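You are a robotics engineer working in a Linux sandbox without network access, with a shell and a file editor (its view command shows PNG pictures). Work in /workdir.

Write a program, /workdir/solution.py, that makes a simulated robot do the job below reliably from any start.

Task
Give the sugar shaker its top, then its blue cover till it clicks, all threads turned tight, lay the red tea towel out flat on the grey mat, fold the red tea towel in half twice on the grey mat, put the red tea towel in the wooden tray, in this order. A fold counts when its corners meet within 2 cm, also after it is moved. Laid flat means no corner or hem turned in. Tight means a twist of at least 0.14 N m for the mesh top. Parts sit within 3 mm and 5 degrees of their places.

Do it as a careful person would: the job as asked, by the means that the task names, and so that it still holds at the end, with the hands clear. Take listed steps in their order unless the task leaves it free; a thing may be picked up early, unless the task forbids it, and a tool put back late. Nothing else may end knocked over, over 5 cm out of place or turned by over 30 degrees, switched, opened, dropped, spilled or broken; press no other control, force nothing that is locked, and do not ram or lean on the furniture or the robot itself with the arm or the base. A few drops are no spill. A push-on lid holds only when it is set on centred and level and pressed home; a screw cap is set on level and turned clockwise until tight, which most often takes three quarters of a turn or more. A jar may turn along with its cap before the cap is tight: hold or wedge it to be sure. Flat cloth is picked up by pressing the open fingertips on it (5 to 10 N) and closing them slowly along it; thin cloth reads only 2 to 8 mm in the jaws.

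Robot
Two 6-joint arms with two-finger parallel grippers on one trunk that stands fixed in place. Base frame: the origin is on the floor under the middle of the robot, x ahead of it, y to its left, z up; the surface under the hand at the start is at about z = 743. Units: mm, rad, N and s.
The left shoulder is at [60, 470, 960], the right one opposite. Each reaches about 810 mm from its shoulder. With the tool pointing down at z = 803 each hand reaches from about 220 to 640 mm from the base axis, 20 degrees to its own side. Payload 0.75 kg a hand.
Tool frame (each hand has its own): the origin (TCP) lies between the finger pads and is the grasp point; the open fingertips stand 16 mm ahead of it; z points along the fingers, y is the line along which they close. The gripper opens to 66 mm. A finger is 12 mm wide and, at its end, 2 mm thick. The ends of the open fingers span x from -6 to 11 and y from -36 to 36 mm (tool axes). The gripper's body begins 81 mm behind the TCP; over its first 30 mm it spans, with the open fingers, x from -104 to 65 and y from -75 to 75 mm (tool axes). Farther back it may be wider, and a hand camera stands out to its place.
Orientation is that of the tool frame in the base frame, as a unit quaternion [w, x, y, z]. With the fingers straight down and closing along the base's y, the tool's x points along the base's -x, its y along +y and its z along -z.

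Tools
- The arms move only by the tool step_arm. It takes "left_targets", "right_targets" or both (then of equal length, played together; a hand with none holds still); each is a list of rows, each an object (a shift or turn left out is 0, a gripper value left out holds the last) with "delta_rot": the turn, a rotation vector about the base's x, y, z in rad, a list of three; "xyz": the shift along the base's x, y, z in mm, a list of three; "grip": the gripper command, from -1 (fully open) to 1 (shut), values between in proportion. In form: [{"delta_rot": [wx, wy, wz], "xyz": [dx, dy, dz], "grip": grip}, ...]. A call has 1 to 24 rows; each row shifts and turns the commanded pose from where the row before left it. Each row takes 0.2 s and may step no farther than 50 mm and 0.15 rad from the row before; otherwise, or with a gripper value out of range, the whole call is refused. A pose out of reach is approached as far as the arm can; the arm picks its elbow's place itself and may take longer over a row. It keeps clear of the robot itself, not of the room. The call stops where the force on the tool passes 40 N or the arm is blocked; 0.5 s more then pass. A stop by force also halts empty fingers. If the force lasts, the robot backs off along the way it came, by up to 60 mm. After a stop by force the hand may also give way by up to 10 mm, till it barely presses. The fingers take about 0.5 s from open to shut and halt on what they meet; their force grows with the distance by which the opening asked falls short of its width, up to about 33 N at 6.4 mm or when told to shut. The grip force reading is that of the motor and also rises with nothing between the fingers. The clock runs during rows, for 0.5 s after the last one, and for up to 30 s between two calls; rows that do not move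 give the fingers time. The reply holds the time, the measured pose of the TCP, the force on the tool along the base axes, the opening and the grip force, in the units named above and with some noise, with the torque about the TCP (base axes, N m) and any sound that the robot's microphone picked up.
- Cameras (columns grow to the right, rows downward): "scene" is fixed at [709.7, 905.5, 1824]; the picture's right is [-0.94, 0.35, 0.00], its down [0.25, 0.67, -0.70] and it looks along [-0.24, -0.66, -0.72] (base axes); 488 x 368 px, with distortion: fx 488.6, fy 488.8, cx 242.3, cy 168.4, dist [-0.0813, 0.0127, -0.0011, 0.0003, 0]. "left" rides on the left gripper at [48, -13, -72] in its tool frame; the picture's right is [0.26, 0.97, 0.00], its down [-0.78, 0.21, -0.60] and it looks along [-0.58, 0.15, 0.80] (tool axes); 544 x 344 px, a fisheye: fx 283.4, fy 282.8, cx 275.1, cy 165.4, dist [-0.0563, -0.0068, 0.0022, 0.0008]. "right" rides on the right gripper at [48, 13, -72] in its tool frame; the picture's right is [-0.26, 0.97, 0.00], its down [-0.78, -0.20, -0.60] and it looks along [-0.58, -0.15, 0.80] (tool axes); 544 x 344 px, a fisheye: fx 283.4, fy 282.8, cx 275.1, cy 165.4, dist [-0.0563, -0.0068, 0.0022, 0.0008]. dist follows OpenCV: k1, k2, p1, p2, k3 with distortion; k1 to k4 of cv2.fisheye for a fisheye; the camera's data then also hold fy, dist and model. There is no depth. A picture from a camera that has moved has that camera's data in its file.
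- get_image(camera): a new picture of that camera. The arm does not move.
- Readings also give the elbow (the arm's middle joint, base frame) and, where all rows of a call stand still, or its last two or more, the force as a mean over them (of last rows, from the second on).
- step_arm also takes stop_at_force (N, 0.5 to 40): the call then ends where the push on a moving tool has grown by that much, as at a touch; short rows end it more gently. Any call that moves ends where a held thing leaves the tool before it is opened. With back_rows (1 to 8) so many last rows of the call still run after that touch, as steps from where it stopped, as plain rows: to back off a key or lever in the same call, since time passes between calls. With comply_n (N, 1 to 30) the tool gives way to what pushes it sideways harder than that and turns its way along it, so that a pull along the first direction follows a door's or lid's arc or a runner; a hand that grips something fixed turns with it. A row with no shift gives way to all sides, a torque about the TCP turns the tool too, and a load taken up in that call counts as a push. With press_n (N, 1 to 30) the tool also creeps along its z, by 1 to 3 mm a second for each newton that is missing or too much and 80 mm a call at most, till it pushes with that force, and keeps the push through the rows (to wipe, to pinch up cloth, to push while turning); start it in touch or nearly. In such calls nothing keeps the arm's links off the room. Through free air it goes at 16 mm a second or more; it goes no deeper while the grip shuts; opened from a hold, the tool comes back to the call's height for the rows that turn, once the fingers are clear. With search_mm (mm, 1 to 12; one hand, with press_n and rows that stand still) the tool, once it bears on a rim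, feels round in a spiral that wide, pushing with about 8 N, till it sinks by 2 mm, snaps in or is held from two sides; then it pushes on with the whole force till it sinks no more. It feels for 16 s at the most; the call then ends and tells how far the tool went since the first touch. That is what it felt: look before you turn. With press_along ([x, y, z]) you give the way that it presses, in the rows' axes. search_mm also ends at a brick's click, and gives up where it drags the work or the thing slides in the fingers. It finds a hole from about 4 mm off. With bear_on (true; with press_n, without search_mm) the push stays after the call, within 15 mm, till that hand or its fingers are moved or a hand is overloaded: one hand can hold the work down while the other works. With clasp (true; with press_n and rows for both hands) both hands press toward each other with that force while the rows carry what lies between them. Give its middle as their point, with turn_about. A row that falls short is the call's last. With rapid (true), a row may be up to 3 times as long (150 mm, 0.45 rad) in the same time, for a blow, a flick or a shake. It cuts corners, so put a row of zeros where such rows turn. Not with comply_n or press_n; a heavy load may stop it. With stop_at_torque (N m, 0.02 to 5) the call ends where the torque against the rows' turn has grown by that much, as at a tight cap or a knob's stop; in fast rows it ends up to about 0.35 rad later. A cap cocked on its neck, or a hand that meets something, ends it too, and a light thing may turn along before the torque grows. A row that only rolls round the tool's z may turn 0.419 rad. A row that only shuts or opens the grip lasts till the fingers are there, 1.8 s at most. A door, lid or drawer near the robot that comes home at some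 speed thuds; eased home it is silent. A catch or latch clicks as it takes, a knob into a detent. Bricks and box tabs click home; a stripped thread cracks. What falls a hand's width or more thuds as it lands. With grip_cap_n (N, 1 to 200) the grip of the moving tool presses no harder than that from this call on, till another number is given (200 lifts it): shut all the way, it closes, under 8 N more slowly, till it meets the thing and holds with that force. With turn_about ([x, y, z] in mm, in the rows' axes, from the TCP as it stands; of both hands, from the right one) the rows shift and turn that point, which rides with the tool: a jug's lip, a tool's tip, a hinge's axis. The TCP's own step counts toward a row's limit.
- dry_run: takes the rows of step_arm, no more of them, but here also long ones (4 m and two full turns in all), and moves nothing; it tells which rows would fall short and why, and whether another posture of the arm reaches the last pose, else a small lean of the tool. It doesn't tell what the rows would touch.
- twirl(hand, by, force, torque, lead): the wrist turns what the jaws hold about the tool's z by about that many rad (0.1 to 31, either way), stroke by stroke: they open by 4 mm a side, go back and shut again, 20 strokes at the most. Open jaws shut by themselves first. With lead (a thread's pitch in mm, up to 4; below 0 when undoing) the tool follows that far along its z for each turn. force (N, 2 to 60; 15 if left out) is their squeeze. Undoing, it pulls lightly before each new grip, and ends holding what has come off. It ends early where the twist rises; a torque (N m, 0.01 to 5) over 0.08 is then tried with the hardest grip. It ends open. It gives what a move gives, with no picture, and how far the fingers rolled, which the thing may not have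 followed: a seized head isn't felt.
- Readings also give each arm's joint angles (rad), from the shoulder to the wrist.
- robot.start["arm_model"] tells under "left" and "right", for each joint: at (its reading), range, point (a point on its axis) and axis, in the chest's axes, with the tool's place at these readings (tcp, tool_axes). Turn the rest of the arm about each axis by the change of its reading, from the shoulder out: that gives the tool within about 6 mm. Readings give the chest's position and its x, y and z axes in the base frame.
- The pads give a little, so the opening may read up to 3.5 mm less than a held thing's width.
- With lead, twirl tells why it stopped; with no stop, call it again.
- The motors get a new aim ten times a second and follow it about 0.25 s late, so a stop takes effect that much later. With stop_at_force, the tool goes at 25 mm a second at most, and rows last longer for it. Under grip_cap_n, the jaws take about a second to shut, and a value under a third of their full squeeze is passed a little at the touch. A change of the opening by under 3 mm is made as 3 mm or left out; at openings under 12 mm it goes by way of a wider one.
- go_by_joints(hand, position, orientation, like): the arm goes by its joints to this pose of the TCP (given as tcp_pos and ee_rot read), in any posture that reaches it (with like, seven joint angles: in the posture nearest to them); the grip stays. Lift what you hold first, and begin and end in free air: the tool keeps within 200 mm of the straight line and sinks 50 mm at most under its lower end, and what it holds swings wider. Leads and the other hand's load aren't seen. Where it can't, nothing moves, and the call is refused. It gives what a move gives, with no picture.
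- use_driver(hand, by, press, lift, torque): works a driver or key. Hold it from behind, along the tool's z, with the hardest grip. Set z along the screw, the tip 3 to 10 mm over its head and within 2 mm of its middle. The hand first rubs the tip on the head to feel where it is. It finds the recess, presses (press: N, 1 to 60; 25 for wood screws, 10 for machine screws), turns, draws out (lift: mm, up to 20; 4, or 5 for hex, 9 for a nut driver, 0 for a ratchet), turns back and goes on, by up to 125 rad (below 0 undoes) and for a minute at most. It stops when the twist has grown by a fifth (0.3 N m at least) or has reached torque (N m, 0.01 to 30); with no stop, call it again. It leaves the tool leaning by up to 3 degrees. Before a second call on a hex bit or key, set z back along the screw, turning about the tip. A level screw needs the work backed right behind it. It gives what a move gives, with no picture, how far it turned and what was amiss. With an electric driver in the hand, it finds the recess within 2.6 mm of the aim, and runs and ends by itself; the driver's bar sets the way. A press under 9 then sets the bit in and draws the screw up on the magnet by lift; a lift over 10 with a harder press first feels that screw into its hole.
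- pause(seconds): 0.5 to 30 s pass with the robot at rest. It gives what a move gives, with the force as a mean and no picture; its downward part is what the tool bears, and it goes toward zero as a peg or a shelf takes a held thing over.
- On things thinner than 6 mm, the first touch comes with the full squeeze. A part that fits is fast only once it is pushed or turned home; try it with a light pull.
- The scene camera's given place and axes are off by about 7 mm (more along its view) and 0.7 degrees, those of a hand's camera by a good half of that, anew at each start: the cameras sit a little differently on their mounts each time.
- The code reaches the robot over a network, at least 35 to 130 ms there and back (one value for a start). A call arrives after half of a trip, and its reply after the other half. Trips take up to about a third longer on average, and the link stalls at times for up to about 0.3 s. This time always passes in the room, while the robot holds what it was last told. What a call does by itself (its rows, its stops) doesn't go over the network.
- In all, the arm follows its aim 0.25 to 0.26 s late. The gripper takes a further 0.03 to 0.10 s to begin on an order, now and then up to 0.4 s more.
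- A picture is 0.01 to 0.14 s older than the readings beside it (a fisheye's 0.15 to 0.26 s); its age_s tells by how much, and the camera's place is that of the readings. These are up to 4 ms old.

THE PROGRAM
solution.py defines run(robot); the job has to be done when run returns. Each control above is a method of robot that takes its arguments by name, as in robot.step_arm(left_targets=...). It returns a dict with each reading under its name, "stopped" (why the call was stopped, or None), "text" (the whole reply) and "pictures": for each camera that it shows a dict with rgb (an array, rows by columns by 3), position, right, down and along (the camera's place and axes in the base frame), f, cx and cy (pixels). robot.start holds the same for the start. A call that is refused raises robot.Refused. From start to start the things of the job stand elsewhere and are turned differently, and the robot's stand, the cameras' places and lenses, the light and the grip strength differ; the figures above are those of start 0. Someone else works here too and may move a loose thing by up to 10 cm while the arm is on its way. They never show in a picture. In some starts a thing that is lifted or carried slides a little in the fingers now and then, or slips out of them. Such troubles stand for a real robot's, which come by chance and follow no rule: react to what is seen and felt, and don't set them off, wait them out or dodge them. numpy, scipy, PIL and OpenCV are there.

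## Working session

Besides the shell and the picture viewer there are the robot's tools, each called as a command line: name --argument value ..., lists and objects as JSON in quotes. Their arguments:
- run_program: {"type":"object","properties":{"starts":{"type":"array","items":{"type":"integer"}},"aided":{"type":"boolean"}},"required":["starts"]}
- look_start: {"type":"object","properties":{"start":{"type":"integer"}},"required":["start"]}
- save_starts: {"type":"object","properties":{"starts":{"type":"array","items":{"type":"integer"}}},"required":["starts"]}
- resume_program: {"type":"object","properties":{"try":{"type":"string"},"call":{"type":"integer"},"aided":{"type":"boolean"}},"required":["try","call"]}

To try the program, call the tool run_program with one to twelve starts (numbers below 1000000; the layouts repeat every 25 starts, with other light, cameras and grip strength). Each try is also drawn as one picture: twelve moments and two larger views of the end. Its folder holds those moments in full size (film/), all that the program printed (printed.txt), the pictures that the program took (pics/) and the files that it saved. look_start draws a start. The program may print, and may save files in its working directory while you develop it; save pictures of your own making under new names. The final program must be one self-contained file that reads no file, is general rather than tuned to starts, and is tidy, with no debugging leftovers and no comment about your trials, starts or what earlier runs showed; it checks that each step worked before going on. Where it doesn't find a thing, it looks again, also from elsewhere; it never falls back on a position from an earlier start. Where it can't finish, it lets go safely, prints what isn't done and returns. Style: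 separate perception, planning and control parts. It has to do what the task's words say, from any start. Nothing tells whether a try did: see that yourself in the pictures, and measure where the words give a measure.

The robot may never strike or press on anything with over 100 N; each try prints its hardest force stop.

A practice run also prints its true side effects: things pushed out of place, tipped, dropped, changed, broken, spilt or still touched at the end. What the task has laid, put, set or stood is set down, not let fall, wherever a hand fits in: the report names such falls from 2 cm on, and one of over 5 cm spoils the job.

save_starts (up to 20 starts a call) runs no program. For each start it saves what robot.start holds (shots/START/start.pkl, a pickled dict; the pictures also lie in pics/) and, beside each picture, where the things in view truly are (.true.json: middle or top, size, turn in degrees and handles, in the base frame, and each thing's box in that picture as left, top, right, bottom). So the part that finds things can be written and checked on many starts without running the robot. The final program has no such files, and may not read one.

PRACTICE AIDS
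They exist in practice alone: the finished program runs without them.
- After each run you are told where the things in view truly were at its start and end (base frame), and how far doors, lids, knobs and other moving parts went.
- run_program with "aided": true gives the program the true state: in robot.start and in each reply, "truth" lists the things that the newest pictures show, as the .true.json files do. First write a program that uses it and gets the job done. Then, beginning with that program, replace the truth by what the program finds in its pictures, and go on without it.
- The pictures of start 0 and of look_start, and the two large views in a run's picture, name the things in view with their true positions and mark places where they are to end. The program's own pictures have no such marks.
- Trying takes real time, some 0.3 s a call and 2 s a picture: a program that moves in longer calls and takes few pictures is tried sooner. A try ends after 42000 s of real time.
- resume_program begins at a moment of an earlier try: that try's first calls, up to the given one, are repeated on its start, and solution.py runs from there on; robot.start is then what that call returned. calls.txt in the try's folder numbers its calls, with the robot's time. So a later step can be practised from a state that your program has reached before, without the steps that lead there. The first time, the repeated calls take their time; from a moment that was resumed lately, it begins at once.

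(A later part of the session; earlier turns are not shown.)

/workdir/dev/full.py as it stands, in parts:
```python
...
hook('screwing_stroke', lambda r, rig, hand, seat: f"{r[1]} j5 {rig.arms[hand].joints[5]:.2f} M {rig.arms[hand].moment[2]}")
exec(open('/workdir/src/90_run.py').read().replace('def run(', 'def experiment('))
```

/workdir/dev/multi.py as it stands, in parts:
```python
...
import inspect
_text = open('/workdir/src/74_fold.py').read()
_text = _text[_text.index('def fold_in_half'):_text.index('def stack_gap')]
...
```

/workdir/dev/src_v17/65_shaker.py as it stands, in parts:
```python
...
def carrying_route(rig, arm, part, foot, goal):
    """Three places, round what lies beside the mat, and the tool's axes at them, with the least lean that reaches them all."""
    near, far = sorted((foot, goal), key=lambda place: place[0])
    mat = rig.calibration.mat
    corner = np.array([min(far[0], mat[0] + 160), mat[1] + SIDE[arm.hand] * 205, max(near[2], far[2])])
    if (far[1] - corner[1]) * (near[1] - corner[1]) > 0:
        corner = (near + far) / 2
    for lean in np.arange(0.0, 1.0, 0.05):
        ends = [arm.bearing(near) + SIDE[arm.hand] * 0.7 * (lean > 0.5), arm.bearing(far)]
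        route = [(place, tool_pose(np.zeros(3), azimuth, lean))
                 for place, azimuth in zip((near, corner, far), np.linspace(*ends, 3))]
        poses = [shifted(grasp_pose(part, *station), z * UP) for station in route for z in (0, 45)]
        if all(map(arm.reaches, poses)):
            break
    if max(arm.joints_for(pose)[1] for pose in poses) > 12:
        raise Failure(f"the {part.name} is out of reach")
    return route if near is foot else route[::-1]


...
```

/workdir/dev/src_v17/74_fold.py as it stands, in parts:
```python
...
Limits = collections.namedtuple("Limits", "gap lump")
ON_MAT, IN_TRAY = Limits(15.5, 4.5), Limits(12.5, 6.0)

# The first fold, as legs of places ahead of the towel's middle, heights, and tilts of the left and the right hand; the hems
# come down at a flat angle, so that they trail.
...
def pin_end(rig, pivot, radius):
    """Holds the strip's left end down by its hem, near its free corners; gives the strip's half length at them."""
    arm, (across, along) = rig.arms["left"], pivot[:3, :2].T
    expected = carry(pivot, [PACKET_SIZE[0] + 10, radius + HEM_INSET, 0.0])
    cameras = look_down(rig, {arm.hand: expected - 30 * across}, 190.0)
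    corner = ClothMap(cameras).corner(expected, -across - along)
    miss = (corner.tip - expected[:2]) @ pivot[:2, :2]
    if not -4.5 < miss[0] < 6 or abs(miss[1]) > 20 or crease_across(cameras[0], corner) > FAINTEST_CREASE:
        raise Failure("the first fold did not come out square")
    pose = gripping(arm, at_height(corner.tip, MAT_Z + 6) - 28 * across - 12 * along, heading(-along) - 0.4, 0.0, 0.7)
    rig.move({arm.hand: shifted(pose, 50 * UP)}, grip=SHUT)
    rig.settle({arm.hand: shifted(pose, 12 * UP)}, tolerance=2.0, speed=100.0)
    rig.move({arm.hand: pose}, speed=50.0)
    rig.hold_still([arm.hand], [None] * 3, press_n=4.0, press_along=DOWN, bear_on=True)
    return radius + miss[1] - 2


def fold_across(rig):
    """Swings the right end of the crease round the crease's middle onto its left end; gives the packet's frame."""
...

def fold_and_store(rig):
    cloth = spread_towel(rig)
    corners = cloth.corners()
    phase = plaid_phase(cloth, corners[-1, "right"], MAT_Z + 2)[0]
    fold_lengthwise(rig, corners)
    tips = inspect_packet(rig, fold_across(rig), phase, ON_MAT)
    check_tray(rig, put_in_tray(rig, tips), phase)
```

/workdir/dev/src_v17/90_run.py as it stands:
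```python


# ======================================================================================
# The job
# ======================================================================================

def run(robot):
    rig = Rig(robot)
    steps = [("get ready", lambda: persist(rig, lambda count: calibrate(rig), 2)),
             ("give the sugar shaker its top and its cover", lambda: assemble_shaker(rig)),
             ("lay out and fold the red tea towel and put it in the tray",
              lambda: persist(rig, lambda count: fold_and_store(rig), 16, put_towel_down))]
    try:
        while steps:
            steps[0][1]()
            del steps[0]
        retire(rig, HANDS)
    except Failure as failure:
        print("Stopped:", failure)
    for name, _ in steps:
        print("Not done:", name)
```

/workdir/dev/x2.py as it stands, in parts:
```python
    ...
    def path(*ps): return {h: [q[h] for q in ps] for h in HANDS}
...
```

```bash
cd /workdir; cat src/50_control.py src/60_setup.py; cat dev/t5.py dev/d1.py
```

```text
# ======================================================================================
# Control
# ======================================================================================

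OPEN, SHUT = -1.0, 1.0
FULL_OPENING = 66.0
ROW_TIME = 0.2
PRESS_LEAD = 10.0


def grip_for(opening):
    return float(np.clip(1 - 2 * opening / FULL_OPENING, OPEN, SHUT))


def read_pose(reply, hand):
    w, x, y, z = reply[hand + "_ee_rot"]
    return frame(reply[hand + "_tcp_pos"], Rotation.from_quat([x, y, z, w]).as_matrix())


class Arm:
    """One arm: its true pose, and commands that make up for its joints' friction and sag."""

    def __init__(self, hand, calibration):
        self.hand, self.calibration, self.chain = hand, calibration, calibration.chains[hand]
        self.lead = np.zeros(6)
        self.joints = None
        self.hold = None

    def read(self, reply):
        self.joints = np.array(reply[self.hand + "_joint angles"])[Chain.JOINTS]
        self.reading = read_pose(reply, self.hand)
        self.opening = reply[self.hand + "_grip_width"]
        self.squeeze = reply[self.hand + "_grasp_force"]
        self.moment = np.array(reply[self.hand + "_moment"])

    @property
    def pose(self):
        return self.calibration.correction(self.hand, self.joints) @ self.reading

    @property
    def position(self):
        return self.pose[:3, 3]

    @property
    def tip(self):
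        return carry(self.pose, TIP)

    def balls(self):
        """Centres and radii of balls that together enclose the arm."""
        joints = self.chain.links(self.joints + self.calibration.offsets[self.hand])[2]
        links = np.vstack([np.linspace(joints[1], joints[2], 7), np.linspace(joints[2], joints[4], 7)])
        return (np.vstack([links, carry(self.pose, HAND_BALLS[:, :3])]),
                np.r_[np.full(7, 65.0), np.full(7, 50.0), HAND_BALLS[:, 3]])

    def bearing(self, point):
        """The direction from this arm's shoulder to a point."""
        return heading(np.asarray(point)[:2] - self.chain.shoulder[:2])

    def distance(self, point):
        return length(np.asarray(point)[:2] - self.chain.shoulder[:2])

    def joints_for(self, goal):
        """Joint angles for a pose in the usual posture, and the miss in mm."""
        waist = self.chain.home[0] + self.chain.axes[0, 2] * wrap(self.bearing(goal[:3, 3])
                                                                  - self.bearing(self.chain.points[4]))
        return self.chain.solve(goal, np.array([waist, 0.4, 1.5, 0.0, 1.1, 0.0]))

    def reaches(self, goal):
        joints, miss = self.joints_for(goal)
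        return miss < 0.5 and joints[1] < 1.14 and joints[2] > 0.6 and abs(joints[5]) < 2.9

    def sweep(self, goal):
        """Poses on the way to a goal along which all joints turn evenly, so that the wrist does not flip over."""
        return [self.chain.pose(joints) for joints in np.linspace(self.joints, self.joints_for(goal)[0], 9)[1:-1]] + [goal]

    def confirm(self, goal):
        """Fails if the tool has ended far from a pose, or from the last of a list."""
        distance, angle = pose_gap(self.pose, goal[-1] if isinstance(goal, list) else goal)
        if distance > 35 or angle > 0.5:
            raise Failure(f"the {self.hand} arm did not get where it was sent")

    def leaned(self, tip, axes):
        """The pose with the fingertips at a point, leaned outward from these axes as far as the reach asks."""
        hinge = np.cross(level_direction(self.bearing(tip)), UP)
        for lean in np.arange(0.0, 1.7, 0.05):
            pose = tip_pose(tip, turn(hinge * lean) @ axes[:3, :3])
            if self.reaches(pose):
                return pose
        raise Failure(f"a place is out of the {self.hand} arm's reach")

    def friction_and_sag(self, joints):
        radius = self.distance(self.chain.links(joints)[2][4])
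        return (np.array([0.0025, 0.008 + 2.3e-5 * radius, 0.007, 0.0015, 0.003, 0.002]),
                np.array([0.0, 0.004 - 3.7e-5 * radius, -0.005, 0.0, 0.0, 0.0]))

    def rebase(self, push):
        """Notes that the robot has set its commanded pose this far beyond the measured one."""
        command = self.chain.solve(shifted(self.chain.pose(self.joints), push), self.joints)[0]
        self.lead = command - self.joints - self.friction_and_sag(self.joints)[1]

    def rows(self, poses):
        """The shifts and turns, one for each pose, that take the tool through these true poses."""
        offsets = self.calibration.offsets[self.hand]
        joints, lead = self.joints, self.lead
        aim = self.chain.pose(joints + lead + self.friction_and_sag(joints)[1])
        steps = []
        for pose in poses:
            wanted = self.chain.solve(pose, joints + offsets)[0] - offsets
            friction, sag = self.friction_and_sag(wanted)
            lead = np.clip(lead + (wanted - joints) * np.maximum(friction / 0.002, 1.0), -friction, friction)
            command = self.chain.pose(wanted + lead + sag)
            steps.append(np.r_[command[:3, 3] - aim[:3, 3], turn_vector(command[:3, :3] @ aim[:3, :3].T)])
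            joints, aim = wanted, command
        self.plan = (self.joints, joints, lead)
        return np.array(steps)

    def review(self):
        """Updates the joints' lead after the planned rows have run."""
        before, wanted, lead = self.plan
        friction = self.friction_and_sag(wanted)[0]
        moved = self.joints - before
        sliding = (np.abs(moved) > 0.004) & (moved * lead > 0)
        self.lead = np.where(sliding, np.sign(lead) * friction,
                             np.clip(lead + wanted - self.joints, -friction, friction))


class Rig:
    """Both arms and the cameras, in true base coordinates."""

    def __init__(self, robot):
        self.robot, start = robot, robot.start
        chest = np.array(start["chest position"])
        chains = {hand: Chain(start["arm_model"][hand], chest) for hand in HANDS}
        seats = {hand: inverse(read_pose(start, hand)) @ Camera(start["pictures"][hand]).pose for hand in HANDS}
        self.calibration = Calibration(chains, seats)
        self.arms = {hand: Arm(hand, self.calibration) for hand in HANDS}
        self.steady = True
        self.clicked = False
        self.note(start)

    def call(self, control, **arguments):
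        try:
            return getattr(self.robot, control)(**arguments)
        except self.robot.Refused as refusal:
            raise Failure(f"the robot refused a call: {refusal}") from refusal

    def note(self, reply):
        self.clicked |= any(line.startswith("heard") and ("snap" in line or "click" in line)
                            for line in reply.get("text", "").splitlines())
        for arm in self.arms.values():
            arm.read(reply)
        return reply

    def pause(self, seconds=0.5):
        self.steady = True
        return self.note(self.call("pause", seconds=seconds))

    def shot(self, name):
        """An uncorrected picture with the joint angles that go with it."""
        if not self.steady:
            self.pause()
        camera = Camera(self.call("get_image", camera=name)["pictures"][name])
        if name == "scene":
            return name, camera, None
        camera.mask_fingers(camera.pose @ inverse(self.calibration.seat(name)), self.arms[name].opening)
        return name, camera, self.arms[name].joints

    def look(self, name, hide_arms=True):
        camera = self.calibration.corrected(*self.shot(name))
        for hand in HANDS:
            if hide_arms and hand != name:
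                camera.mask_balls(*self.arms[hand].balls())
        return camera

    def send(self, rows, **options):
        """Plays rows (lists of dicts by hand) in as many calls as needed; ends at a stop."""
        count = len(next(iter(rows.values())))
        self.steady = False
        for first in range(0, count, 24):
            targets = {hand + "_targets": part[first:first + 24] for hand, part in rows.items()}
            reply = self.note(self.call("step_arm", **targets, **options))
            if reply["stopped"]:
                break
        for arm in (self.arms[hand] for hand in rows):
            if reply["stopped"]:
                arm.rebase(np.zeros(3))
            elif "press_n" in options:
                arm.rebase(PRESS_LEAD * unit(options.get("press_along", arm.reading[:3, 2])))
        return reply

    def move(self, goals, speed=200.0, grip=None, rest=0, **options):
        """Moves hands in straight lines to a pose each, or through equally long lists of poses."""
        routes = {hand: [self.arms[hand].pose] + (goal if isinstance(goal, list) else [goal])
                  for hand, goal in goals.items()}
        poses = {hand: [] for hand in routes}
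        for leg in range(1, len(next(iter(routes.values())))):
            gaps = np.array([pose_gap(route[leg - 1], route[leg]) for route in routes.values()]).max(0)
            count = max(1, int(np.ceil(max(gaps[0] / (speed * ROW_TIME), gaps[1] / min(0.13, speed / 600)) - 0.1)))
            for hand, route in routes.items():
                poses[hand] += [blend(route[leg - 1], route[leg], (k + 1) / count) for k in range(count)]
        steps = {hand: self.arms[hand].rows(part) for hand, part in poses.items()}
        sizes = np.max([np.maximum(length(part[:, :3]) / 49.0, length(part[:, 3:]) / 0.147)
                        for part in steps.values()], axis=0)
        rows = {hand: [] for hand in steps}
        for hand, part in steps.items():
            for step, pieces in zip(part, np.maximum(np.ceil(sizes), 1).astype(int)):
                rows[hand] += [{"xyz": (step[:3] / pieces).tolist(), "delta_rot": (step[3:] / pieces).tolist()}] * pieces
            rows[hand] += [{"xyz": [0.0, 0.0, 0.0]}] * rest
            if grip is not None:
                rows[hand] = [dict(row, grip=grip) for row in rows[hand]]
        reply = self.send(rows, **options)
        for hand in routes:
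            if not reply["stopped"] and "press_n" not in options:
                self.arms[hand].review()
        self.steady = rest >= 2 and not reply["stopped"]
        return reply

    def settle(self, goals, tolerance=1.5, speed=200.0, grip=None):
        """Moves hands to poses and corrects what is left of the way; gives the largest miss in mm."""
        for attempt in range(4):
            self.move(goals, speed=speed if attempt == 0 else 50.0, grip=grip, rest=2)
            gaps = {hand: pose_gap(self.arms[hand].pose, goal[-1] if isinstance(goal, list) else goal)
                    for hand, goal in goals.items()}
            misses = {hand: max(gap[0], 100 * gap[1]) for hand, gap in gaps.items()}
            goals = {hand: goal[-1] if isinstance(goal, list) else goal
                     for hand, goal in goals.items() if misses[hand] > tolerance}
            if not goals:
                break
        return max(misses.values())

    def roll(self, hand, angle, step=0.4, **options):
        """Turns a tool about its own axis; positive is clockwise as the hand sees it."""
        count = max(1, int(np.ceil(abs(angle) / step)))
        row = {"delta_rot": (self.arms[hand].reading[:3, 2] * angle / count).tolist()}
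        return self.send({hand: [row] * count}, **options)

    def untangle(self, hand, pose):
        """Takes an arm in free air to a pose by its joints, which restores the usual posture."""
        arm = self.arms[hand]
        x, y, z, w = Rotation.from_matrix(pose[:3, :3]).as_quat()
        like = np.insert(arm.joints_for(pose)[0], 2, 0.0)
        self.note(self.call("go_by_joints", hand=hand, position=pose[:3, 3].tolist(), orientation=[w, x, y, z],
                            like=like.tolist()))
        self.steady = False
        arm.rebase(np.zeros(3))

    def hold_still(self, hands, grips, **options):
        """Rows without a shift, one for each grip value (None keeps the grip)."""
        rows = [{"xyz": [0.0, 0.0, 0.0]} if grip is None else {"grip": grip} for grip in grips]
        return self.send({hand: rows for hand in hands}, **options)

# ======================================================================================
# Planning: getting ready
# ======================================================================================

TRAVEL_Z = 960.0


def rest_pose(hand):
    return tool_pose([340.0, SIDE[hand] * 600.0, 1020.0], SIDE[hand] * 0.3)


def viewing_pose(rig, hand, eye, target, azimuth):
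    """The tool pose that puts its camera at the eye, aimed at the target, with the fingers toward the azimuth."""
    along = unit(np.asarray(target, float) - eye)
    right = unit(np.cross(level_direction(azimuth), along))
    camera = frame(eye, np.array([right, np.cross(along, right), along]).T)
    return camera @ inverse(rig.calibration.seats[hand])


def facing(hand, tip, lean, inward=np.pi / 2):
    """A pose in which the hand points from its own side toward the other hand's."""
    return tip_pose(tip, tool_pose(np.zeros(3), -SIDE[hand] * inward, lean))


def nearest_hand(rig, point):
    return min(HANDS, key=lambda hand: rig.arms[hand].distance(point))


def overlooking(rig, hand, target, height, swing=0.0, ahead=0.3):
    """A pose for a picture of a place on the table; the camera aims past it by a share of its height."""
    arm = rig.arms[hand]
    azimuth = arm.bearing(target) + swing
    target = at_height(target, MAT_Z)
    for setback in (0.35, 0.6, 0.9, 1.3):
        eye = target + height * (UP - setback * level_direction(azimuth))
        pose = viewing_pose(rig, hand, eye, target + ahead * height * level_direction(azimuth), azimuth)
        if arm.reaches(pose):
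            break
    return pose


def look_down(rig, targets, height, swing=0.0, ahead=0.3):
    """Pictures from above of one place for each hand; an arm whose wrist has flipped over is put right first."""
    retire(rig, [hand for hand in targets if abs(rig.arms[hand].joints[3]) > 2.3])
    rig.move({hand: overlooking(rig, hand, target, height, swing, ahead) for hand, target in targets.items()},
             grip=OPEN, rest=3)
    return [rig.look(hand) for hand in targets]


def look_twice(rig, hand, target, height):
    """Two pictures of one place that make up for what the fingers hide."""
    return [look_down(rig, {hand: target}, height, swing, ahead)[0] for swing, ahead in ((-0.4, 0.1), (0.4, 0.4))]


def rise(rig, hands, z=TRAVEL_Z - 40):
    """Lifts hands to a height, drawing them back where the reach asks, and unwinds their wrists."""
    lifts = {}
    for hand in hands:
        arm = rig.arms[hand]
        lift = shifted(arm.pose, UP * max(z - arm.position[2], 0))
        while arm.chain.solve(lift, arm.joints)[1] > 0.5 and arm.distance(lift[:3, 3]) > 500:
            lift = shifted(lift, -15 * level_direction(arm.bearing(lift[:3, 3])))
        lifts[hand] = lift
    if any(pose_gap(lifts[hand], rig.arms[hand].pose)[0] > 5 for hand in hands):
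        rig.move(lifts, speed=200.0)
    for hand in hands:
        if abs(rig.arms[hand].joints[5]) > 1.6 and abs(rig.arms[hand].joints[3]) < 0.8:
            rig.roll(hand, -rig.arms[hand].joints[5])


def retire(rig, hands):
    """Lifts hands and takes them out to their sides, in the usual posture."""
    hands = [hand for hand in hands if pose_gap(rig.arms[hand].pose, rest_pose(hand))[0] > 25]
    if hands:
        rise(rig, hands)
        rig.move({hand: rest_pose(hand) for hand in hands}, speed=240.0)
    for hand in hands:
        if abs(rig.arms[hand].joints[3]) > 1.5 or pose_gap(rig.arms[hand].pose, rest_pose(hand))[1] > 0.3:
            rig.untangle(hand, rest_pose(hand))


def calibrate(rig):
    """Finds the mat and calibrates the arms and cameras on it."""
    calibration = rig.calibration
    retire(rig, HANDS)
    shots = [rig.shot("scene")]
    calibration.mat = find_mat([shots[0][1]])
    if calibration.mat is None:
        rig.move({hand: tool_pose([330.0, SIDE[hand] * 260.0, 1080.0], -SIDE[hand] * 1.1) for hand in HANDS}, rest=2)
        calibration.mat = find_mat([rig.shot(hand)[1] for hand in HANDS])
    if calibration.mat is None:
        raise Failure("the grey mat was not found")
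    centre = at_height(calibration.mat, MAT_Z)
    stations = [(0, 330, 330, 0.0), (-170, 290, 250, 0.5), (-220, 170, 330, 0.0), (-150, 170, 210, -0.5),
                (-70, 210, 320, -0.6), (-40, 240, 200, 0.0), (20, 300, 250, 0.4)]
    for x, y, z, twist in stations:
        goals = {}
        for hand in HANDS:
            eye = centre + [x, SIDE[hand] * (y + 20), z]
            target = centre + [0.2 * x, 0.2 * SIDE[hand] * y, 0]
            goals[hand] = viewing_pose(rig, hand, eye, target, heading(target - eye) + SIDE[hand] * twist)
        rig.move(goals, speed=240.0, rest=3)
        shots += [rig.shot(hand) for hand in HANDS]
    agreeing = np.array(calibration.fit(shots))
    if min(np.median(agreeing[1::2]), np.median(agreeing[2::2])) < 20:
        raise Failure("the hand cameras could not be calibrated on the mat")

import sys,glob,pickle
exec(''.join(open(f).read() for f in sorted(glob.glob('src/[0-8]*.py'))))
np.set_printoptions(precision=2,suppress=True,linewidth=200)
d=pickle.load(open('runs/125_start362/cal.pkl','rb'))
class R: pass
r=R(); r.start=d['start']; rig=Rig(r); rig.calibration.mat=d['mat']
arm=rig.arms['left']; print(d['start']['arm_model']['left']['range'], arm.chain.points, arm.chain.tool)
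print(COVER, TOP, CAN)
for lean in np.arange(0.5,1.35,0.1):
    out=[]
    for dist in np.arange(640,800,2.):
        p=np.array([60+dist,470,740.]); ax=tool_pose(np.zeros(3),0,lean)
        g=grasp_pose(COVER,p,ax)
        if all(arm.reaches(shifted(g,z*UP)) for z in (0,45)): a=(dist,arm.joints_for(g)[0])
        if arm.joints_for(g)[1]<0.5: b=(dist,arm.joints_for(g)[0])
    print(round(lean,2),a,b,'body',(carry(g,[65,0,-81])[2]-740).round(),'cam',(carry(g,[48,0,-72])[2]-740).round())
for part in (CAN,TOP,COVER,COVER_ON_TOP):
  for hand in HANDS:
    arm=rig.arms[hand]
    for b in (0,0.2,0.4):
      for dist in np.arange(800,640,-4.):
        foot=at_height(arm.chain.shoulder+dist*level_direction(-SIDE[hand]*b),740+part.level)
        try: r=carrying_route(rig,arm,part,foot,foot_at(rig,part,work_place(rig) if part.height>50 or part.level else staging_place(rig,hand))); print(part.name,part.level,hand,b,dist,np.arccos(-r[0][1][2,2]).round(2)); break
        except Failure: pass
LIMIT = 900
def experiment(robot):
    rig = resumed(robot, '125_start362'); arm = rig.arms['left']; hand = 'left'
    def st(tag): snap(rig, tag, hand); note('>>', tag, arm.tip - foot, arm.joints.round(3).tolist(), thing('blue cover')['centre'], thing('blue cover')['tilt'], arm.opening)
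    part, foot = find_part(rig, [COVER], [np.array([800., 360, 740])])
    out, axes = level_direction(arm.bearing(foot)), tool_pose(np.zeros(3), arm.bearing(foot), 1.0)
    pose = grasp_pose(part, foot - 12 * out, axes)
    rig.move({hand: shifted(pose, 50 * UP - 20 * out)}, grip=OPEN)
    rig.settle({hand: shifted(pose, 6 * UP - 20 * out)}, tolerance=2.5, speed=100.0)
    foot = at_height(measure_part([rig.look(hand)], part, foot)[:3, 3], foot[2]); note('>>', foot)
    pose = grasp_pose(part, foot - 11 * out, axes)
    rig.settle({hand: pose}, tolerance=1.0, speed=50.0); st('there')
    for o in (60, 56, 52, 48):
        rig.hold_still([hand], [grip_for(o)]); st('closing')
    rig.move({hand: shifted(arm.pose, -50 * out + 4 * UP)}, speed=50.0); st('drawn')
```

```bash
cd /workdir; cat src/10_camera.py src/30_part_vision.py
```

```text
# ======================================================================================
# Perception: cameras and pictures
# ======================================================================================

class Camera:
    """One picture together with the lens and the place it was taken from."""

    def __init__(self, picture):
        self.rgb = np.asarray(picture["rgb"], np.float32)
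        axes = np.array([picture["right"], picture["down"], picture["along"]]).T
        self.pose = frame(picture["position"], Rotation.from_matrix(axes).as_matrix())
        self.focal = np.array([picture["f"], picture.get("fy", picture["f"])])
        self.centre = np.array([picture["cx"], picture["cy"]])
        self.dist = np.array(picture.get("dist", np.zeros(5)), float)
        self.fisheye = picture.get("model") == "fisheye"
        self.clear = np.ones(self.rgb.shape[:2], np.float32)

    @property
    def position(self):
        return self.pose[:3, 3]

    def placed(self, pose):
        camera = copy.copy(self)
        camera.pose = pose
        return camera

    def project(self, points):
        local, k = (np.asarray(points, float) - self.position) @ self.pose[:3, :3], self.dist
        if self.fisheye:
            radius = np.hypot(local[..., 0], local[..., 1]) + 1e-9
            angle = np.arctan2(radius, local[..., 2])
            square = np.minimum(angle * angle, 2.6)
            gain = 1 + square * (k[0] + square * (k[1] + square * (k[2] + square * k[3])))
            xy = local[..., :2] * (angle * gain / radius)[..., None]
        else:
            xy = local[..., :2] / np.maximum(local[..., 2:], 1.0)
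            x, y = xy[..., 0], xy[..., 1]
            square = np.minimum(x * x + y * y, 2.0)
            gain = 1 + square * (k[0] + square * (k[1] + square * k[4]))
            xy = xy * gain[..., None] + np.stack([2 * k[2] * x * y + k[3] * (square + 2 * x * x),
                                                  k[2] * (square + 2 * y * y) + 2 * k[3] * x * y], -1)
        return xy * self.focal + self.centre

    def sees(self, pixels):
        """Whether these pixels lie in the picture and are not hidden by the robot."""
        return sample(self.clear, pixels) > 0.99

    def mask(self, points):
        """Marks what the hull of these points hides."""
        pixels = np.clip(self.project(points), -3000, 3000).astype(np.int32)
        self.clear = cv2.fillPoly(self.clear.copy(), [cv2.convexHull(pixels)], 0.0)

    def mask_fingers(self, tool, opening):
        """Marks the lens's dark rim and the fingers of the tool that carries this camera."""
        self.clear = cv2.circle(np.zeros_like(self.clear), tuple(self.centre.astype(int).tolist()),
                                int(0.95 * self.focal[0]), 1.0, -1)
        edges = np.vstack([np.linspace(a, b, 5) for a, b in itertools.combinations(FINGER_HULL, 2)])
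        for side in (1, -1):
            self.mask(carry(tool, (edges + [0, opening / 2, 0]) * [1, side, 1]))

    def mask_balls(self, centres, radii):
        for centre, radius in zip(centres, radii):
            sight = unit(centre - self.position)
            if sight @ self.pose[:3, 2] > 0.2:
                across = radius * unit(np.cross(sight, [0.01, 0.02, 1.0]))
                self.mask([centre + turn(sight * angle) @ across for angle in np.arange(0, 6.2, 0.52)])


def disc(radius):
    return cv2.getStructuringElement(cv2.MORPH_ELLIPSE, (2 * int(radius) + 1,) * 2)


def sample(image, pixels):
    """Interpolated values of an image at pixels of any array shape; 0 outside of it."""
    pixels = np.asarray(pixels, np.float32)
    flat = np.clip(pixels.reshape(-1, 2), -9, 9999)
    padded = np.vstack([flat, np.zeros((-len(flat) % 512 or (0 if len(flat) else 512), 2), np.float32)])
    values = cv2.remap(image, padded.reshape(-1, 512, 2), None, cv2.INTER_LINEAR)
    return values.reshape(len(padded), -1)[:len(flat)].reshape(pixels.shape[:-1] + image.shape[2:])


class Grid:
    """A level raster over the table: rows run along x, columns along y."""

    def __init__(self, area, step):
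        self.origin, self.step = np.array([area[0], area[2]]), step
        self.xy = np.stack(np.meshgrid(np.arange(area[0], area[1], step), np.arange(area[2], area[3], step),
                                       indexing="ij"), -1)

    def cell(self, points):
        """Column and row of points."""
        return ((np.asarray(points)[..., :2] - self.origin) / self.step)[..., ::-1]

    def place(self, cells):
        return np.asarray(cells, float)[..., ::-1] * self.step + self.origin

    def view(self, camera, z):
        """The picture as seen from above on the plane at height z, and where it is valid."""
        pixels = camera.project(np.dstack([self.xy, np.full(self.xy.shape[:2], z)]))
        return sample(camera.rgb, pixels), camera.sees(pixels)


def table_white(camera):
    """The colour in which this picture shows the bare table."""
    colours, valid = Grid(TABLE_AREA, 8.0).view(camera, TABLE_Z)
    colours = colours[valid]
    if len(colours) < 20:
        return np.full(3, 200.0)
    level = colours.min(1)
    return np.maximum(np.median(colours[level >= np.percentile(level, 80)], axis=0), 30.0)


def peak_offsets(scores):
    """For each row, the interpolated index of its highest score, and that score."""
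    rows = np.arange(len(scores))
    best = np.clip(scores.argmax(1), 1, scores.shape[1] - 2)
    before, peak, after = scores[rows, best - 1], scores[rows, best], scores[rows, best + 1]
    return best + np.clip(0.5 * (before - after) / np.minimum(before - 2 * peak + after, -1e-6), -0.5, 0.5), peak


def picture_normals(camera, points, tangents, outward):
    """Pixels of outline points and the outline's outward normals in the picture."""
    pixels = camera.project(points)
    along = camera.project(points + tangents) - pixels
    normals = unit(np.stack([-along[:, 1], along[:, 0]], 1))
    return pixels, normals * np.sign(np.sum((camera.project(points + outward) - pixels) * normals, 1))[:, None]


# ======================================================================================
# Perception: the mat, and calibration on its edges
# ======================================================================================

def best_rectangle(grid, inside, outside, size, rim, angles):
    """The rectangle that best covers one score map and is rimmed by another: x, y, angle, score."""
    reach = int((np.hypot(*size) / 2 + rim) / grid.step) + 1
    local = np.mgrid[-reach:reach + 1, -reach:reach + 1].transpose(1, 2, 0) * grid.step
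    best = (0.0, 0.0, 0.0, -np.inf)
    for angle in angles:
        beyond = (np.abs(local @ turn(angle * UP)[:2, :2]) - size / 2).max(2)
        score = 0.0
        for values, kernel in ((inside, beyond < 0), (outside, (beyond > 0) & (beyond < rim))):
            score = score + cv2.filter2D(values.astype(np.float32), -1, (kernel / kernel.sum()).astype(np.float32),
                                         borderType=cv2.BORDER_CONSTANT) / 2
        cell = np.unravel_index(score.argmax(), score.shape)
        if score[cell] > best[3]:
            best = (*grid.xy[cell], angle, score[cell])
    return best


def find_mat(cameras):
    """Rough x, y and angle of the mat, or None."""
    grid = Grid(TABLE_AREA, 5.0)
    grey_blue, bright = np.zeros((2,) + grid.xy.shape[:2])
    for camera in cameras:
        colours, valid = grid.view(camera, MAT_Z)
        colours = colours / table_white(camera)
        level = colours.mean(2)
        grey_blue += valid & (level > 0.22) & (level < 0.72) & (colours[..., 2] > 1.04 * colours[..., 0])
        bright += valid & (level > 0.72) & (colours[..., 2] > 0.85 * colours[..., 0])
    contrast = np.clip(grey_blue - bright, -1, 1)
    *mat, score = best_rectangle(grid, contrast, -contrast, MAT_SIZE, 20.0, np.radians(np.arange(-30, 31, 3)))
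    return np.array(mat) if score > 0.4 else None


def mat_frame(mat):
    return frame(at_height(mat, MAT_Z), turn(mat[2] * UP))


def mat_edges(camera, mat, reach):
    """Points on the mat's edge in its own frame, where the picture shows them, and the normals there."""
    points, outward = [], []
    for axis, sign in itertools.product((0, 1), (-1, 1)):
        for place in np.arange(8 - MAT_SIZE[1 - axis] / 2, MAT_SIZE[1 - axis] / 2 - 7, 12.0):
            outward.append(sign * np.eye(3)[axis])
            points.append(outward[-1] * MAT_SIZE[axis] / 2 + place * np.eye(3)[1 - axis])
    points, outward, pose = np.array(points), np.array(outward), mat_frame(mat)
    side_shows = np.sum((carry(inverse(pose), camera.position) - points) * outward, 1) > 0
    points[side_shows, 2] = TABLE_Z - MAT_Z
    outward = outward @ pose[:3, :3].T
    pixels, normals = picture_normals(camera, carry(pose, points), np.cross(outward, UP), outward)
    steps = np.arange(-reach - 4, reach + 4.1, 0.5)
    probes = pixels[:, None] + normals[:, None] * steps[:, None]
    colours = sample(cv2.GaussianBlur(camera.rgb, (0, 0), 0.7), probes) + 1.0
    grey, blueness, seen = colours.mean(2), colours[..., 2] / colours[..., 0], camera.sees(probes)
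    inner, outer = np.s_[:, :-16], np.s_[:, 16:]
    likely = (seen[inner] & seen[outer] & (grey[inner] > 0.25 * grey[outer]) & (grey[outer] > 1.25 * grey[inner])
              & (blueness[inner] > 1.04 * blueness[outer]) & (blueness[outer] > 0.7 * blueness[inner]))
    index, rise = peak_offsets(np.where(likely, grey[:, 9:-7] - grey[:, 7:-9], 0.0))
    found = rise > 6
    pixels = pixels + normals * (0.5 * index - reach)[:, None]
    return points[found], pixels[found], normals[found]


def finger_edges(camera, hand, reach):
    """The same for the outline of the open fingertips; the camera is placed in the tool's frame."""
    points, tangents, outward = [], [], []
    for side, near in ((SIDE[hand], 0.0), (-SIDE[hand], 0.8)):
        for end, along, out in (([-0.5, 32.5, 14], [3, 0, 0], [0, -1, 0]),
                                ([-2.4, 33 + near, 12], [-0.8, 0, -4], [0, -1, 0]),
                                ([9.5 + near, 33.5, 13], [0.65, 1.35, -3], [1, 0, 0])):
            for count in (0.7, 1.7, 2.7):
                points.append((np.array(end) + count * np.array(along)) * [1, side, 1])
                tangents.append(unit(along) * [1, side, 1])
                outward.append(np.array(out) * [1, side, 1])
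    points = np.array(points)
    pixels, normals = picture_normals(camera, points, np.array(tangents), np.array(outward))
    steps = np.arange(-reach - 1, reach + 1.1, 0.5)
    grey = sample(cv2.GaussianBlur(camera.rgb.mean(2), (0, 0), 0.7), pixels[:, None] + normals[:, None] * steps[:, None])
    index, rise = peak_offsets((grey[:, 4:] - grey[:, :-4]) * (grey[:, :-4] < 1.2 * grey.min() + 40))
    found = rise > 10
    return points[found], (pixels + normals * (0.5 * index - reach)[:, None])[found], normals[found]


class Calibration:
    """Offsets of the joint readings, errors of the camera mounts, and the place of the mat."""

    JOINT_SPREAD = np.array([0.02, 0.02, 0.02, 0.04, 0.03, 0.06])
    HAND_SPREAD = np.array([4.0, 4.0, 4.0, 0.006, 0.006, 0.006])
    SCENE_SPREAD = np.array([8.0, 8.0, 12.0, 0.012, 0.012, 0.012])
    MAT_SPREAD = np.array([30.0, 30.0, 0.1])

    def __init__(self, chains, seats):
        self.chains, self.seats = chains, seats
        self.offsets = {hand: np.zeros(6) for hand in HANDS}
        self.mounts = {name: np.zeros(6) for name in HANDS + ("scene",)}
        self.mat = None

    def correction(self, hand, joints):
        """Takes poses that the readings give at these joint angles to the true ones."""
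        chain = self.chains[hand]
        return chain.pose(joints + self.offsets[hand]) @ inverse(chain.pose(joints))

    def mount(self, name):
        return frame(self.mounts[name][:3], turn(self.mounts[name][3:]))

    def seat(self, hand):
        """The true pose of a hand's camera in its tool frame."""
        return self.seats[hand] @ self.mount(hand)

    def corrected(self, name, camera, joints):
        pose = camera.pose @ self.mount(name)
        return camera.placed(pose if name == "scene" else self.correction(name, joints) @ pose)

    def fit(self, shots):
        """Adjusts everything to (name, camera, joints) shots; gives each one's count of agreeing mat points."""
        blocks = [self.offsets[hand] for hand in HANDS] + list(self.mounts.values()) + [self.mat]
        spread = np.concatenate([self.JOINT_SPREAD] * 2 + [self.HAND_SPREAD] * 2 + [self.SCENE_SPREAD, self.MAT_SPREAD])
        expected = np.r_[np.zeros(30), self.mat]
        scaled = (np.concatenate(blocks) - expected) / spread
        by_hand = [(name, camera) for name, camera, _ in shots if name in HANDS]

        def misses(values):
            for block, part in zip(blocks, np.split(expected + values * spread, np.arange(6, 31, 6))):
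                block[:] = part
            to_mat = inverse(mat_frame(self.mat))
            cameras = [self.corrected(*shot) for shot in shots]
            cameras = [camera.placed(to_mat @ camera.pose) for camera in cameras]
            cameras += [camera.placed(self.seat(hand)) for hand, camera in by_hand]
            return [np.sum((camera.project(points) - pixels) * normals, 1)
                    for camera, (points, pixels, normals) in zip(cameras, edges)]

        for reach in (30, 14, 8, 4, 3):
            edges = [mat_edges(self.corrected(*shot), self.mat, reach) for shot in shots]
            if reach < 30:
                edges += [finger_edges(camera.placed(self.seat(hand)), hand, reach) for hand, camera in by_hand]
            scale = max(reach / 8, 0.4)
            scaled = least_squares(lambda values: np.r_[np.concatenate(misses(values)) / scale, values], scaled,
                                   loss="soft_l1" if reach > 5 else "cauchy", max_nfev=6).x
            agreeing = [int(np.sum(np.abs(miss) < 1.0)) for miss in misses(scaled)]
        return agreeing[:len(shots)]


# ======================================================================================
# Perception: the shaker's parts
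# ======================================================================================

# A rim of a round part has a radius, a height, a weight in a fit, and a slope by which it stands out from what rises
# above it, which decides how much of its far side shows. A stretch of wall has a radius, two heights and a weight.
# The level is that of the part's foot over the table; blueness and brightness are ranges for its upper face.
Part = collections.namedtuple("Part", "name height level grip_depth blueness brightness rims walls")
CAN = Part("shaker can", 82.0, 0.0, 26.0, (-0.2, 0.2), (-0.45, 9.0),
           [(22.8, 82.0, 3.0, 99.0), (24.0, 72.0, 1.5, 0.1), (27.0, 69.3, 1.5, 0.0), (27.0, 0.5, 0.7, -0.2)],
           [(24.0, 73.0, 80.0, 4.0), (27.0, 56.0, 67.0, 3.0), (27.0, 40.0, 55.0, 3.0), (27.0, 15.0, 38.0, 3.0)])
TOP = Part("mesh top", 21.0, 0.0, 18.5, (-0.22, 0.22), (-1.6, -0.15),
           [(23.2, 21.0, 2.0, 99.0), (28.0, 0.0, 1.5, 0.0), (28.0, 12.5, 1.0, 0.5), (24.4, 20.0, 1.0, 1.2),
            (24.4, 13.0, 1.0, 0.0)], [(28.0, 1.0, 11.5, 2.0), (24.4, 14.0, 19.5, 1.0)])
COVER = Part("blue cover", 13.0, 0.0, 10.5, (0.22, 9.0), (-9.0, 9.0),
             [(27.5, 12.5, 2.0, 99.0), (28.0, 0.0, 1.5, 0.0)], [(28.0, 1.0, 11.5, 2.0)])
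TOP_ON_CAN = TOP._replace(level=72.5, grip_depth=21.0)
COVER_ON_TOP = COVER._replace(level=85.0, grip_depth=22.0)
OVERTURNED = {TOP.name: TOP._replace(rims=[(28.0, 21.0, 2.0, 99.0), (25.0, 21.0, 1.0, 99.0), (28.0, 8.5, 1.0, 0.0)],
                                     walls=[(28.0, 9.5, 20.0, 2.0)]),
              COVER.name: COVER._replace(rims=[(28.0, 13.0, 2.0, 99.0), (28.0, 0.5, 1.5, 0.0)])}
COVER_MOUTH = COVER._replace(blueness=(0.0, 9.0), rims=[(24.5, 13.0, 2.0, 99.0)], walls=[(28.0, 1.0, 11.5, 0.0)])
GOOD_FIT = 0.43
CLEAR_FIT = 0.49

# The covered shaker as it shows from the side, about the middle of its cover.
COVER_SIDE = COVER._replace(rims=[(27.5, 6.0, 2.0, 99.0), (27.5, 6.0, 1.0, 0.0), (28.0, -6.5, 2.0, 0.0)],
                            walls=[(28.0, -5.5, 5.0, 2.0)])
BODY_SIDE = CAN._replace(rims=[(28.0, -19.0, 1.0, 0.0), (27.0, -91.0, 1.0, -99.0), (27.0, -91.0, 1.0, 0.0)],
                         walls=[(27.0, low, low + 15, 2.0) for low in (-88.0, -72.0, -56.0, -40.0)])


class PartView:
    """How well the outline of a part, put at trial places, agrees with the edges in one picture."""

    ARCS = 16

    def __init__(self, camera, part):
        self.camera, self.part = camera, part
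        logs = np.log(camera.rgb + 20.0)
        logs -= np.median(logs[logs.min(2) >= np.percentile(logs.min(2), 90)], axis=0)
        self.blueness, self.brightness = cv2.GaussianBlur(logs[..., 2] - logs[..., 0], (0, 0), 0.5), logs.mean(2)
        self.shade = self.blueness if part.blueness[0] > 0 else self.brightness
        self.slopes = {}

    def slope(self, blur):
        blur = round(blur, 1)
        if blur not in self.slopes:
            self.slopes[blur] = blur * np.dstack(np.gradient(cv2.GaussianBlur(self.shade, (0, 0), blur))[::-1])
        return self.slopes[blur]

    def rim_arcs(self, feet, density):
        """For each foot, short arcs of the rims as seen from it, and the weights of those that face the camera."""
        rims = np.repeat(np.array(self.part.rims), self.ARCS, 0)[:, :, None]
        angles = np.tile(np.linspace(0, 2 * np.pi, self.ARCS * density, endpoint=False), len(self.part.rims))
        outward = np.stack([np.cos(angles), np.sin(angles), 0 * angles], 1).reshape(-1, density, 3)
        arcs = rims[:, 0, None] * outward + rims[:, 1, None] * UP
        sight = (self.camera.position - feet)[:, None] - arcs.mean(1)
        shows = np.sum(sight * outward.mean(1), -1) > -rims[:, 3, 0] * sight[..., 2] + 8.0
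        return np.broadcast_to(arcs, (len(feet),) + arcs.shape), shows * rims[:, 2, 0]

    def wall_lines(self, feet, density):
        """The same for the walls' outlines."""
        walls = np.repeat(np.array(self.part.walls), 2, 0)
        sight = (self.camera.position - feet)[:, None, :2]
        share = walls[:, 0] / length(sight)
        angles = np.arctan2(sight[..., 1], sight[..., 0]) + np.arccos(np.minimum(share, 1)) * np.resize([1, -1], len(walls))
        lines = (walls[:, :1] * np.stack([np.cos(angles), np.sin(angles), 0 * angles], -1))[:, :, None]
        steepness = (self.camera.position - feet)[:, 2:] - walls[:, 2]
        return (lines + np.linspace(walls[:, 1], walls[:, 2], density).T[..., None] * UP,
                (share < 0.8) * walls[:, 3] / np.hypot(1, steepness / length(sight)))

    def agreement(self, places, blur_mm, density):
        """Edge strength and weight of the outline in view, for rows of x, y, z and, optionally, two tilts."""
        camera, feet = self.camera, places[:, :3]
        model, weight = (np.concatenate(pair, 1) for pair in zip(self.rim_arcs(feet, density), self.wall_lines(feet, density)))
        if places.shape[1] > 3:
            model = model + np.cross(np.pad(places[:, 3:], ((0, 0), (0, 1)))[:, None, None], model)
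        pixels = camera.project(feet[:, None, None] + model)
        weight = weight * camera.sees(pixels).all(-1)
        along = unit(np.gradient(pixels, axis=2))
        distance = np.median(length(camera.position - feet - self.part.height * UP))
        slope = sample(self.slope(max(0.8, blur_mm * camera.focal[0] / distance)), pixels)
        edge = np.abs(np.mean(slope[..., 0] * along[..., 1] - slope[..., 1] * along[..., 0], -1))
        strength = (edge / (length(slope).mean(-1) + 0.003)) ** 4 * np.minimum(edge / 0.1, 1.0) ** 0.25
        return np.sum(strength * weight, 1), weight.sum(1)

    def face(self, feet):
        """For each foot: whether the part's upper face is in view, has its hue, and has its usual brightness."""
        spots = np.array([[0, 0, 0], [13, 0, 0], [-13, 0, 0], [0, 13, 0], [0, -13, 0]]) + self.part.height * UP
        pixels = self.camera.project(feet[:, None] + spots)
        tests = [self.camera.sees(pixels).sum(1) >= 4]
        for image, (low, high) in ((self.blueness, self.part.blueness), (self.brightness, self.part.brightness)):
            value = np.median(sample(image, pixels), axis=1)
            tests.append(tests[-1] & (value > low) & (value < high))
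        return np.array(tests)


def part_scores(views, places, blur_mm, density):
    strength, weight = np.sum([view.agreement(places, blur_mm, density) for view in views], axis=0)
    return strength / np.maximum(weight, 1.2 * PartView.ARCS * views[0].part.rims[0][2])


def spot_part(cameras, part, area):
    """The likeliest places of the part's foot in an area, the best first."""
    views, grid = [PartView(camera, part) for camera in cameras], Grid(area, 3.0)
    places = np.dstack([grid.xy, np.full(grid.xy.shape[:2], TABLE_Z + 1 + part.level)]).reshape(-1, 3)
    _, likely, usual = np.any([view.face(places) for view in views], axis=0)
    scores = np.zeros(len(places), np.float32)
    for batch in np.array_split(np.flatnonzero(likely), 1 + likely.sum() // 4000) if likely.any() else []:
        scores[batch] = part_scores(views, places[batch], 1.5, 2)
    scores = (scores + 0.06 * usual).reshape(grid.xy.shape[:2])
    peaks = np.flatnonzero((scores == cv2.dilate(scores, disc(6))) & (scores > 0))
    return places[peaks[np.argsort(-scores.flat[peaks])]]


def fit_part(cameras, part, guess, spread):
    """The part's frame near a guess at its foot, and its score; the spread is of x, y, z and, if given, two tilts."""
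    views = [PartView(camera, part) for camera in cameras]
    spread = np.array(spread, float)
    guess = place = np.r_[guess, np.zeros(len(spread) - 3)]
    steps = np.array([1.0, 1.0, 1.0, 0.03, 0.03])[:len(spread)]
    reaches = [np.arange(-int(2.5 * size / step), int(2.5 * size / step) + 1) * step
               for size, step in zip(spread, (1.5, 1.5, 3.0, 1.0, 1.0))]
    moves = np.array(list(itertools.product(*reaches)))
    near = np.array(list(itertools.product((0, -1, 1), repeat=len(spread)))) * steps
    for moves, blur in [(moves, 1.0)] + [(near * size, max(0.7 * size, 0.3)) for size in np.repeat([1.0, 0.5, 0.2], 4)]:
        places = place + moves
        scores = part_scores(views, places, blur, 5)
        place = places[np.argmax(scores - 0.005 * np.sum(((places - guess) / spread) ** 2, 1))]
    score = part_scores(views, place[None], 0.6, 5)[0]
    return frame(place[:3], turn(np.pad(place[3:], (0, 6 - len(place))))), score


def perforation(camera, centre):
    """How far the strongest fine ripple on a level face stands out from the grain."""
    points = centre + np.mgrid[-16:16:0.5, -16:16:0.5, :1].T[0]
    shade = np.log(sample(camera.rgb, camera.project(points)).mean(2) + 20)
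    spectrum = np.abs(np.fft.fft2((shade - cv2.GaussianBlur(shade, (0, 0), 2)) * np.outer(np.hanning(64), np.hanning(64))))
    frequency = np.hypot(*np.meshgrid(*[np.fft.fftfreq(64, 0.5)] * 2))
    band = spectrum[np.abs(frequency - 0.45) < 0.15]
    return band.max() / (np.median(band) + 0.05)


def lies_overturned(camera, part, foot):
    """Whether a loose top or cover shows its hollow side in a picture from close by."""
    if part is TOP:
        return perforation(camera, foot + TOP.height * UP) < 15
    foot = fit_part([camera], part, foot, (4, 4, 1.5))[0][:3, 3]
    return fit_part([camera], COVER_MOUTH, foot, (0.3, 0.3, 0.3))[1] > 0.58


def match_parts(cameras, parts, target, shadowed=None):
    """The part that shows best near a target, its foot and whether all pictures show it, or None; beside a shadowed
    place it has to show clearly."""
    area, matches = np.repeat(target[:2], 2) + [-170, 170, -200, 200], []
    for part in parts:
        views = [PartView(camera, part) for camera in cameras]
        for place in spot_part(cameras, part, area)[:4]:
            pose, score = fit_part(cameras, part, place, (3, 3, 2))
            in_view, hue, usual = np.mean([view.face(pose[None, :3, 3])[:, 0] for view in views], axis=0)
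            doubtful = shadowed is not None and length(pose[:3, 3] - shadowed) < 100
            if hue > 0 and score + 0.08 * (usual - 0.4) > (CLEAR_FIT if doubtful else GOOD_FIT):
                matches.append((score + 0.1 * (in_view + usual), part, pose[:3, 3], in_view == 1))
    return max(matches, key=lambda match: match[0])[1:] if matches else None


def spot_fallen_shaker(cameras):
    """The middle of the cover of the shaker that lies on its side, and the heading from its foot to there; or None."""
    grid, z = Grid(TABLE_AREA, 3.0), TABLE_Z + 29
    blue = np.zeros(grid.xy.shape[:2], np.float32)
    for camera in cameras:
        colours, valid = grid.view(camera, z + 12)
        blue += valid & (colours[..., 2] > 1.8 * colours[..., 0] + 20)
    blue, fits = cv2.GaussianBlur(blue, (0, 0), 6), []
    for angle in np.radians(np.arange(0, 360, 8)) if blue.max() > 0.1 else []:
        lying = frame(at_height(grid.xy.reshape(-1, 2)[blue.argmax()], z), turn(angle * UP) @ turn(np.pi / 2 * LEFT))
        local = [camera.placed(inverse(lying) @ camera.pose) for camera in cameras]
        cover, score = fit_part(local, COVER_SIDE, np.zeros(3), (0.5, 4, 5))
        score += fit_part(local, BODY_SIDE, cover[:3, 3], (0.5, 1.5, 1))[1]
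        fits.append((score / 2, carry(lying, cover[:3, 3]), angle))
    best = max(fits, key=lambda fit: fit[0], default=[0.0])
    return best[1:] if best[0] > GOOD_FIT else None
```

```bash
cd /workdir; python3 - <<'E'
import sys
sys.path.insert(0,'dev'); from ed import sub
sub('src/65_shaker.py',"for pose in poses) > 12:","for pose in poses) > 1:")
sub('src/74_fold.py',"if not -4.5 < miss[0] < 6 or","if not -6 < miss[0] < 7.5 or")
sub('src/74_fold.py',"ON_MAT, IN_TRAY = Limits(15.5, 4.5), Limits(12.5, 6.0)\n","ON_MAT, IN_TRAY = Limits(15.5, 4.5), Limits(12.5, 6.0)\nWIDEST_GAP = 20.0\n")
sub('src/74_fold.py','''def fold_and_store(rig):
''','''def fold_and_store(rig, setbacks):
    """Takes the towel from wherever it lies to the tray; each setback narrows the margin that is asked for on the mat."""
    limits = ON_MAT._replace(gap=min(ON_MAT.gap + 0.75 * setbacks, WIDEST_GAP))
''')
sub('src/74_fold.py',"fold_across(rig), phase, ON_MAT)","fold_across(rig), phase, limits)")
sub('src/90_run.py',"fold_and_store(rig), 16,","fold_and_store(rig, count), 20,")
E
cat dev/build.sh; dev/build.sh; wc solution.py; awk 'length>130' solution.py | wc -l; awk 'length>120' solution.py | wc -l; python3 -m pyflakes solution.py 2>&1 | head
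```

```text
#!/bin/bash
cd /workdir
if [ -z "$1" ]; then cat src/*.py > solution.py; else cat src/[0-8]*.py dev/harness.py $(for n in "$@"; do echo dev/$n.py; done) > solution.py; fi
python3 dev/names.py && date
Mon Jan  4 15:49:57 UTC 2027
  2410  14281 120357 solution.py
3
38
python3.13: No module named pyflakes
```

```bash
cd /workdir; cat dev/names.py; awk 'length>124 {print FILENAME":"FNR": "length": "$0}' src/*.py
```

```text
import symtable,builtins,sys
src=open('/workdir/solution.py').read(); t=symtable.symtable(src,'s','exec')
top={s.get_name() for s in t.get_symbols() if s.is_assigned() or s.is_imported() or s.is_namespace()}
def walk(b):
    for s in b.get_symbols():
        if s.is_global() and s.is_referenced() and s.get_name() not in top and not hasattr(builtins,s.get_name()): print('UNDEFINED',b.get_name(),s.get_name())
    for c in b.get_children(): walk(c)
walk(t)
src/20_cloth_vision.py:88: 126:     """The frame of the rectangle of this size that fits four corners best, and how far one lies off its place at the most."""
src/20_cloth_vision.py:137: 127:                     + [close[np.argmin(close @ level_direction(heading(stack.inward) + side)[:2])] for side in (-0.4, 0, 0.4)])
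src/30_part_vision.py:77: 127:         model, weight = (np.concatenate(pair, 1) for pair in zip(self.rim_arcs(feet, density), self.wall_lines(feet, density)))
src/65_shaker.py:40: 126:     for pair in zip(*(spot_part([scene], part, TABLE_AREA)[:2] for part in (TOP if parts[0] is CAN else parts[0], parts[0]))):
src/65_shaker.py:157: 127:     """Three places, round what lies beside the mat, and the tool's axes at them, with the least lean that reaches them all."""
src/65_shaker.py:176: 129:     """Carries a part low over the table, or over the can if that is in the way, and sets it down; both hands may take a turn."""
src/65_shaker.py:266: 126:     """Runs a step, which is told how many tries have failed, until it works; a picture that defies measuring fails it too."""
src/65_shaker.py:335: 126:             cameras[-1].mask(carry(arm.pose, seat) + [32 * level_direction(angle) + z * UP for angle in np.arange(0, 6.2, 0.4)
src/65_shaker.py:469: 132:         top = persist(rig, lambda count: screw_on_top(rig, *shaker([CAN, TOP_ON_CAN], can, count), staged(count)[::-1] + [home]), 8)
src/68_cloth.py:51: 129:     press_through(rig, {hand: [{"xyz": (shift / count + 0.001 * UP).tolist(), "grip": grip_for(opening)} for opening in openings]
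src/70_spread.py:134: 126:         poses[hand] = pinch_pose(rig.arms[hand], corner.tip + (CORNER_MARGINS @ [side, hem] + shifts[hand])[:2], heading(hem))
src/70_spread.py:257: 125:     """Hangs the towel up by the held hem and draws it out flat: by the far hem over the table's edge, or by the near one."""
src/70_spread.py:276: 130:     slide_fingers(rig, {hand: arm.hold.ridged * SIDE[hand] * CORNER_OPENING / 2 * place[:3, 1] for hand, arm in rig.arms.items()},
src/70_spread.py:359: 133:         cloth = survey(rig, towel_place(rig), *({hand: (x, SIDE[hand] * y) for hand in HANDS} for x, y in ((115, 185), (-125, 165))))
src/74_fold.py:165: 136:         pose = gripping(arm, at_height(tip, MAT_Z + 1) + (37 * share - 5) * inward, heading(inward) - np.pi / 2, 0.2 + 0.3 * share ** 2)
src/74_fold.py:185: 127:         return {arm.hand: arm.leaned(carry(tray, [x, y, height]), tilted(heading(tray[:3, 0]) + np.radians(course + 90), 0.5))}
src/74_fold.py:193: 126:     rig.move({arm.hand: [arm.leaned(arm.tip + shift, arm.pose) for shift in (8 * UP + 12 * outward, 80 * UP + 25 * outward)]},
```

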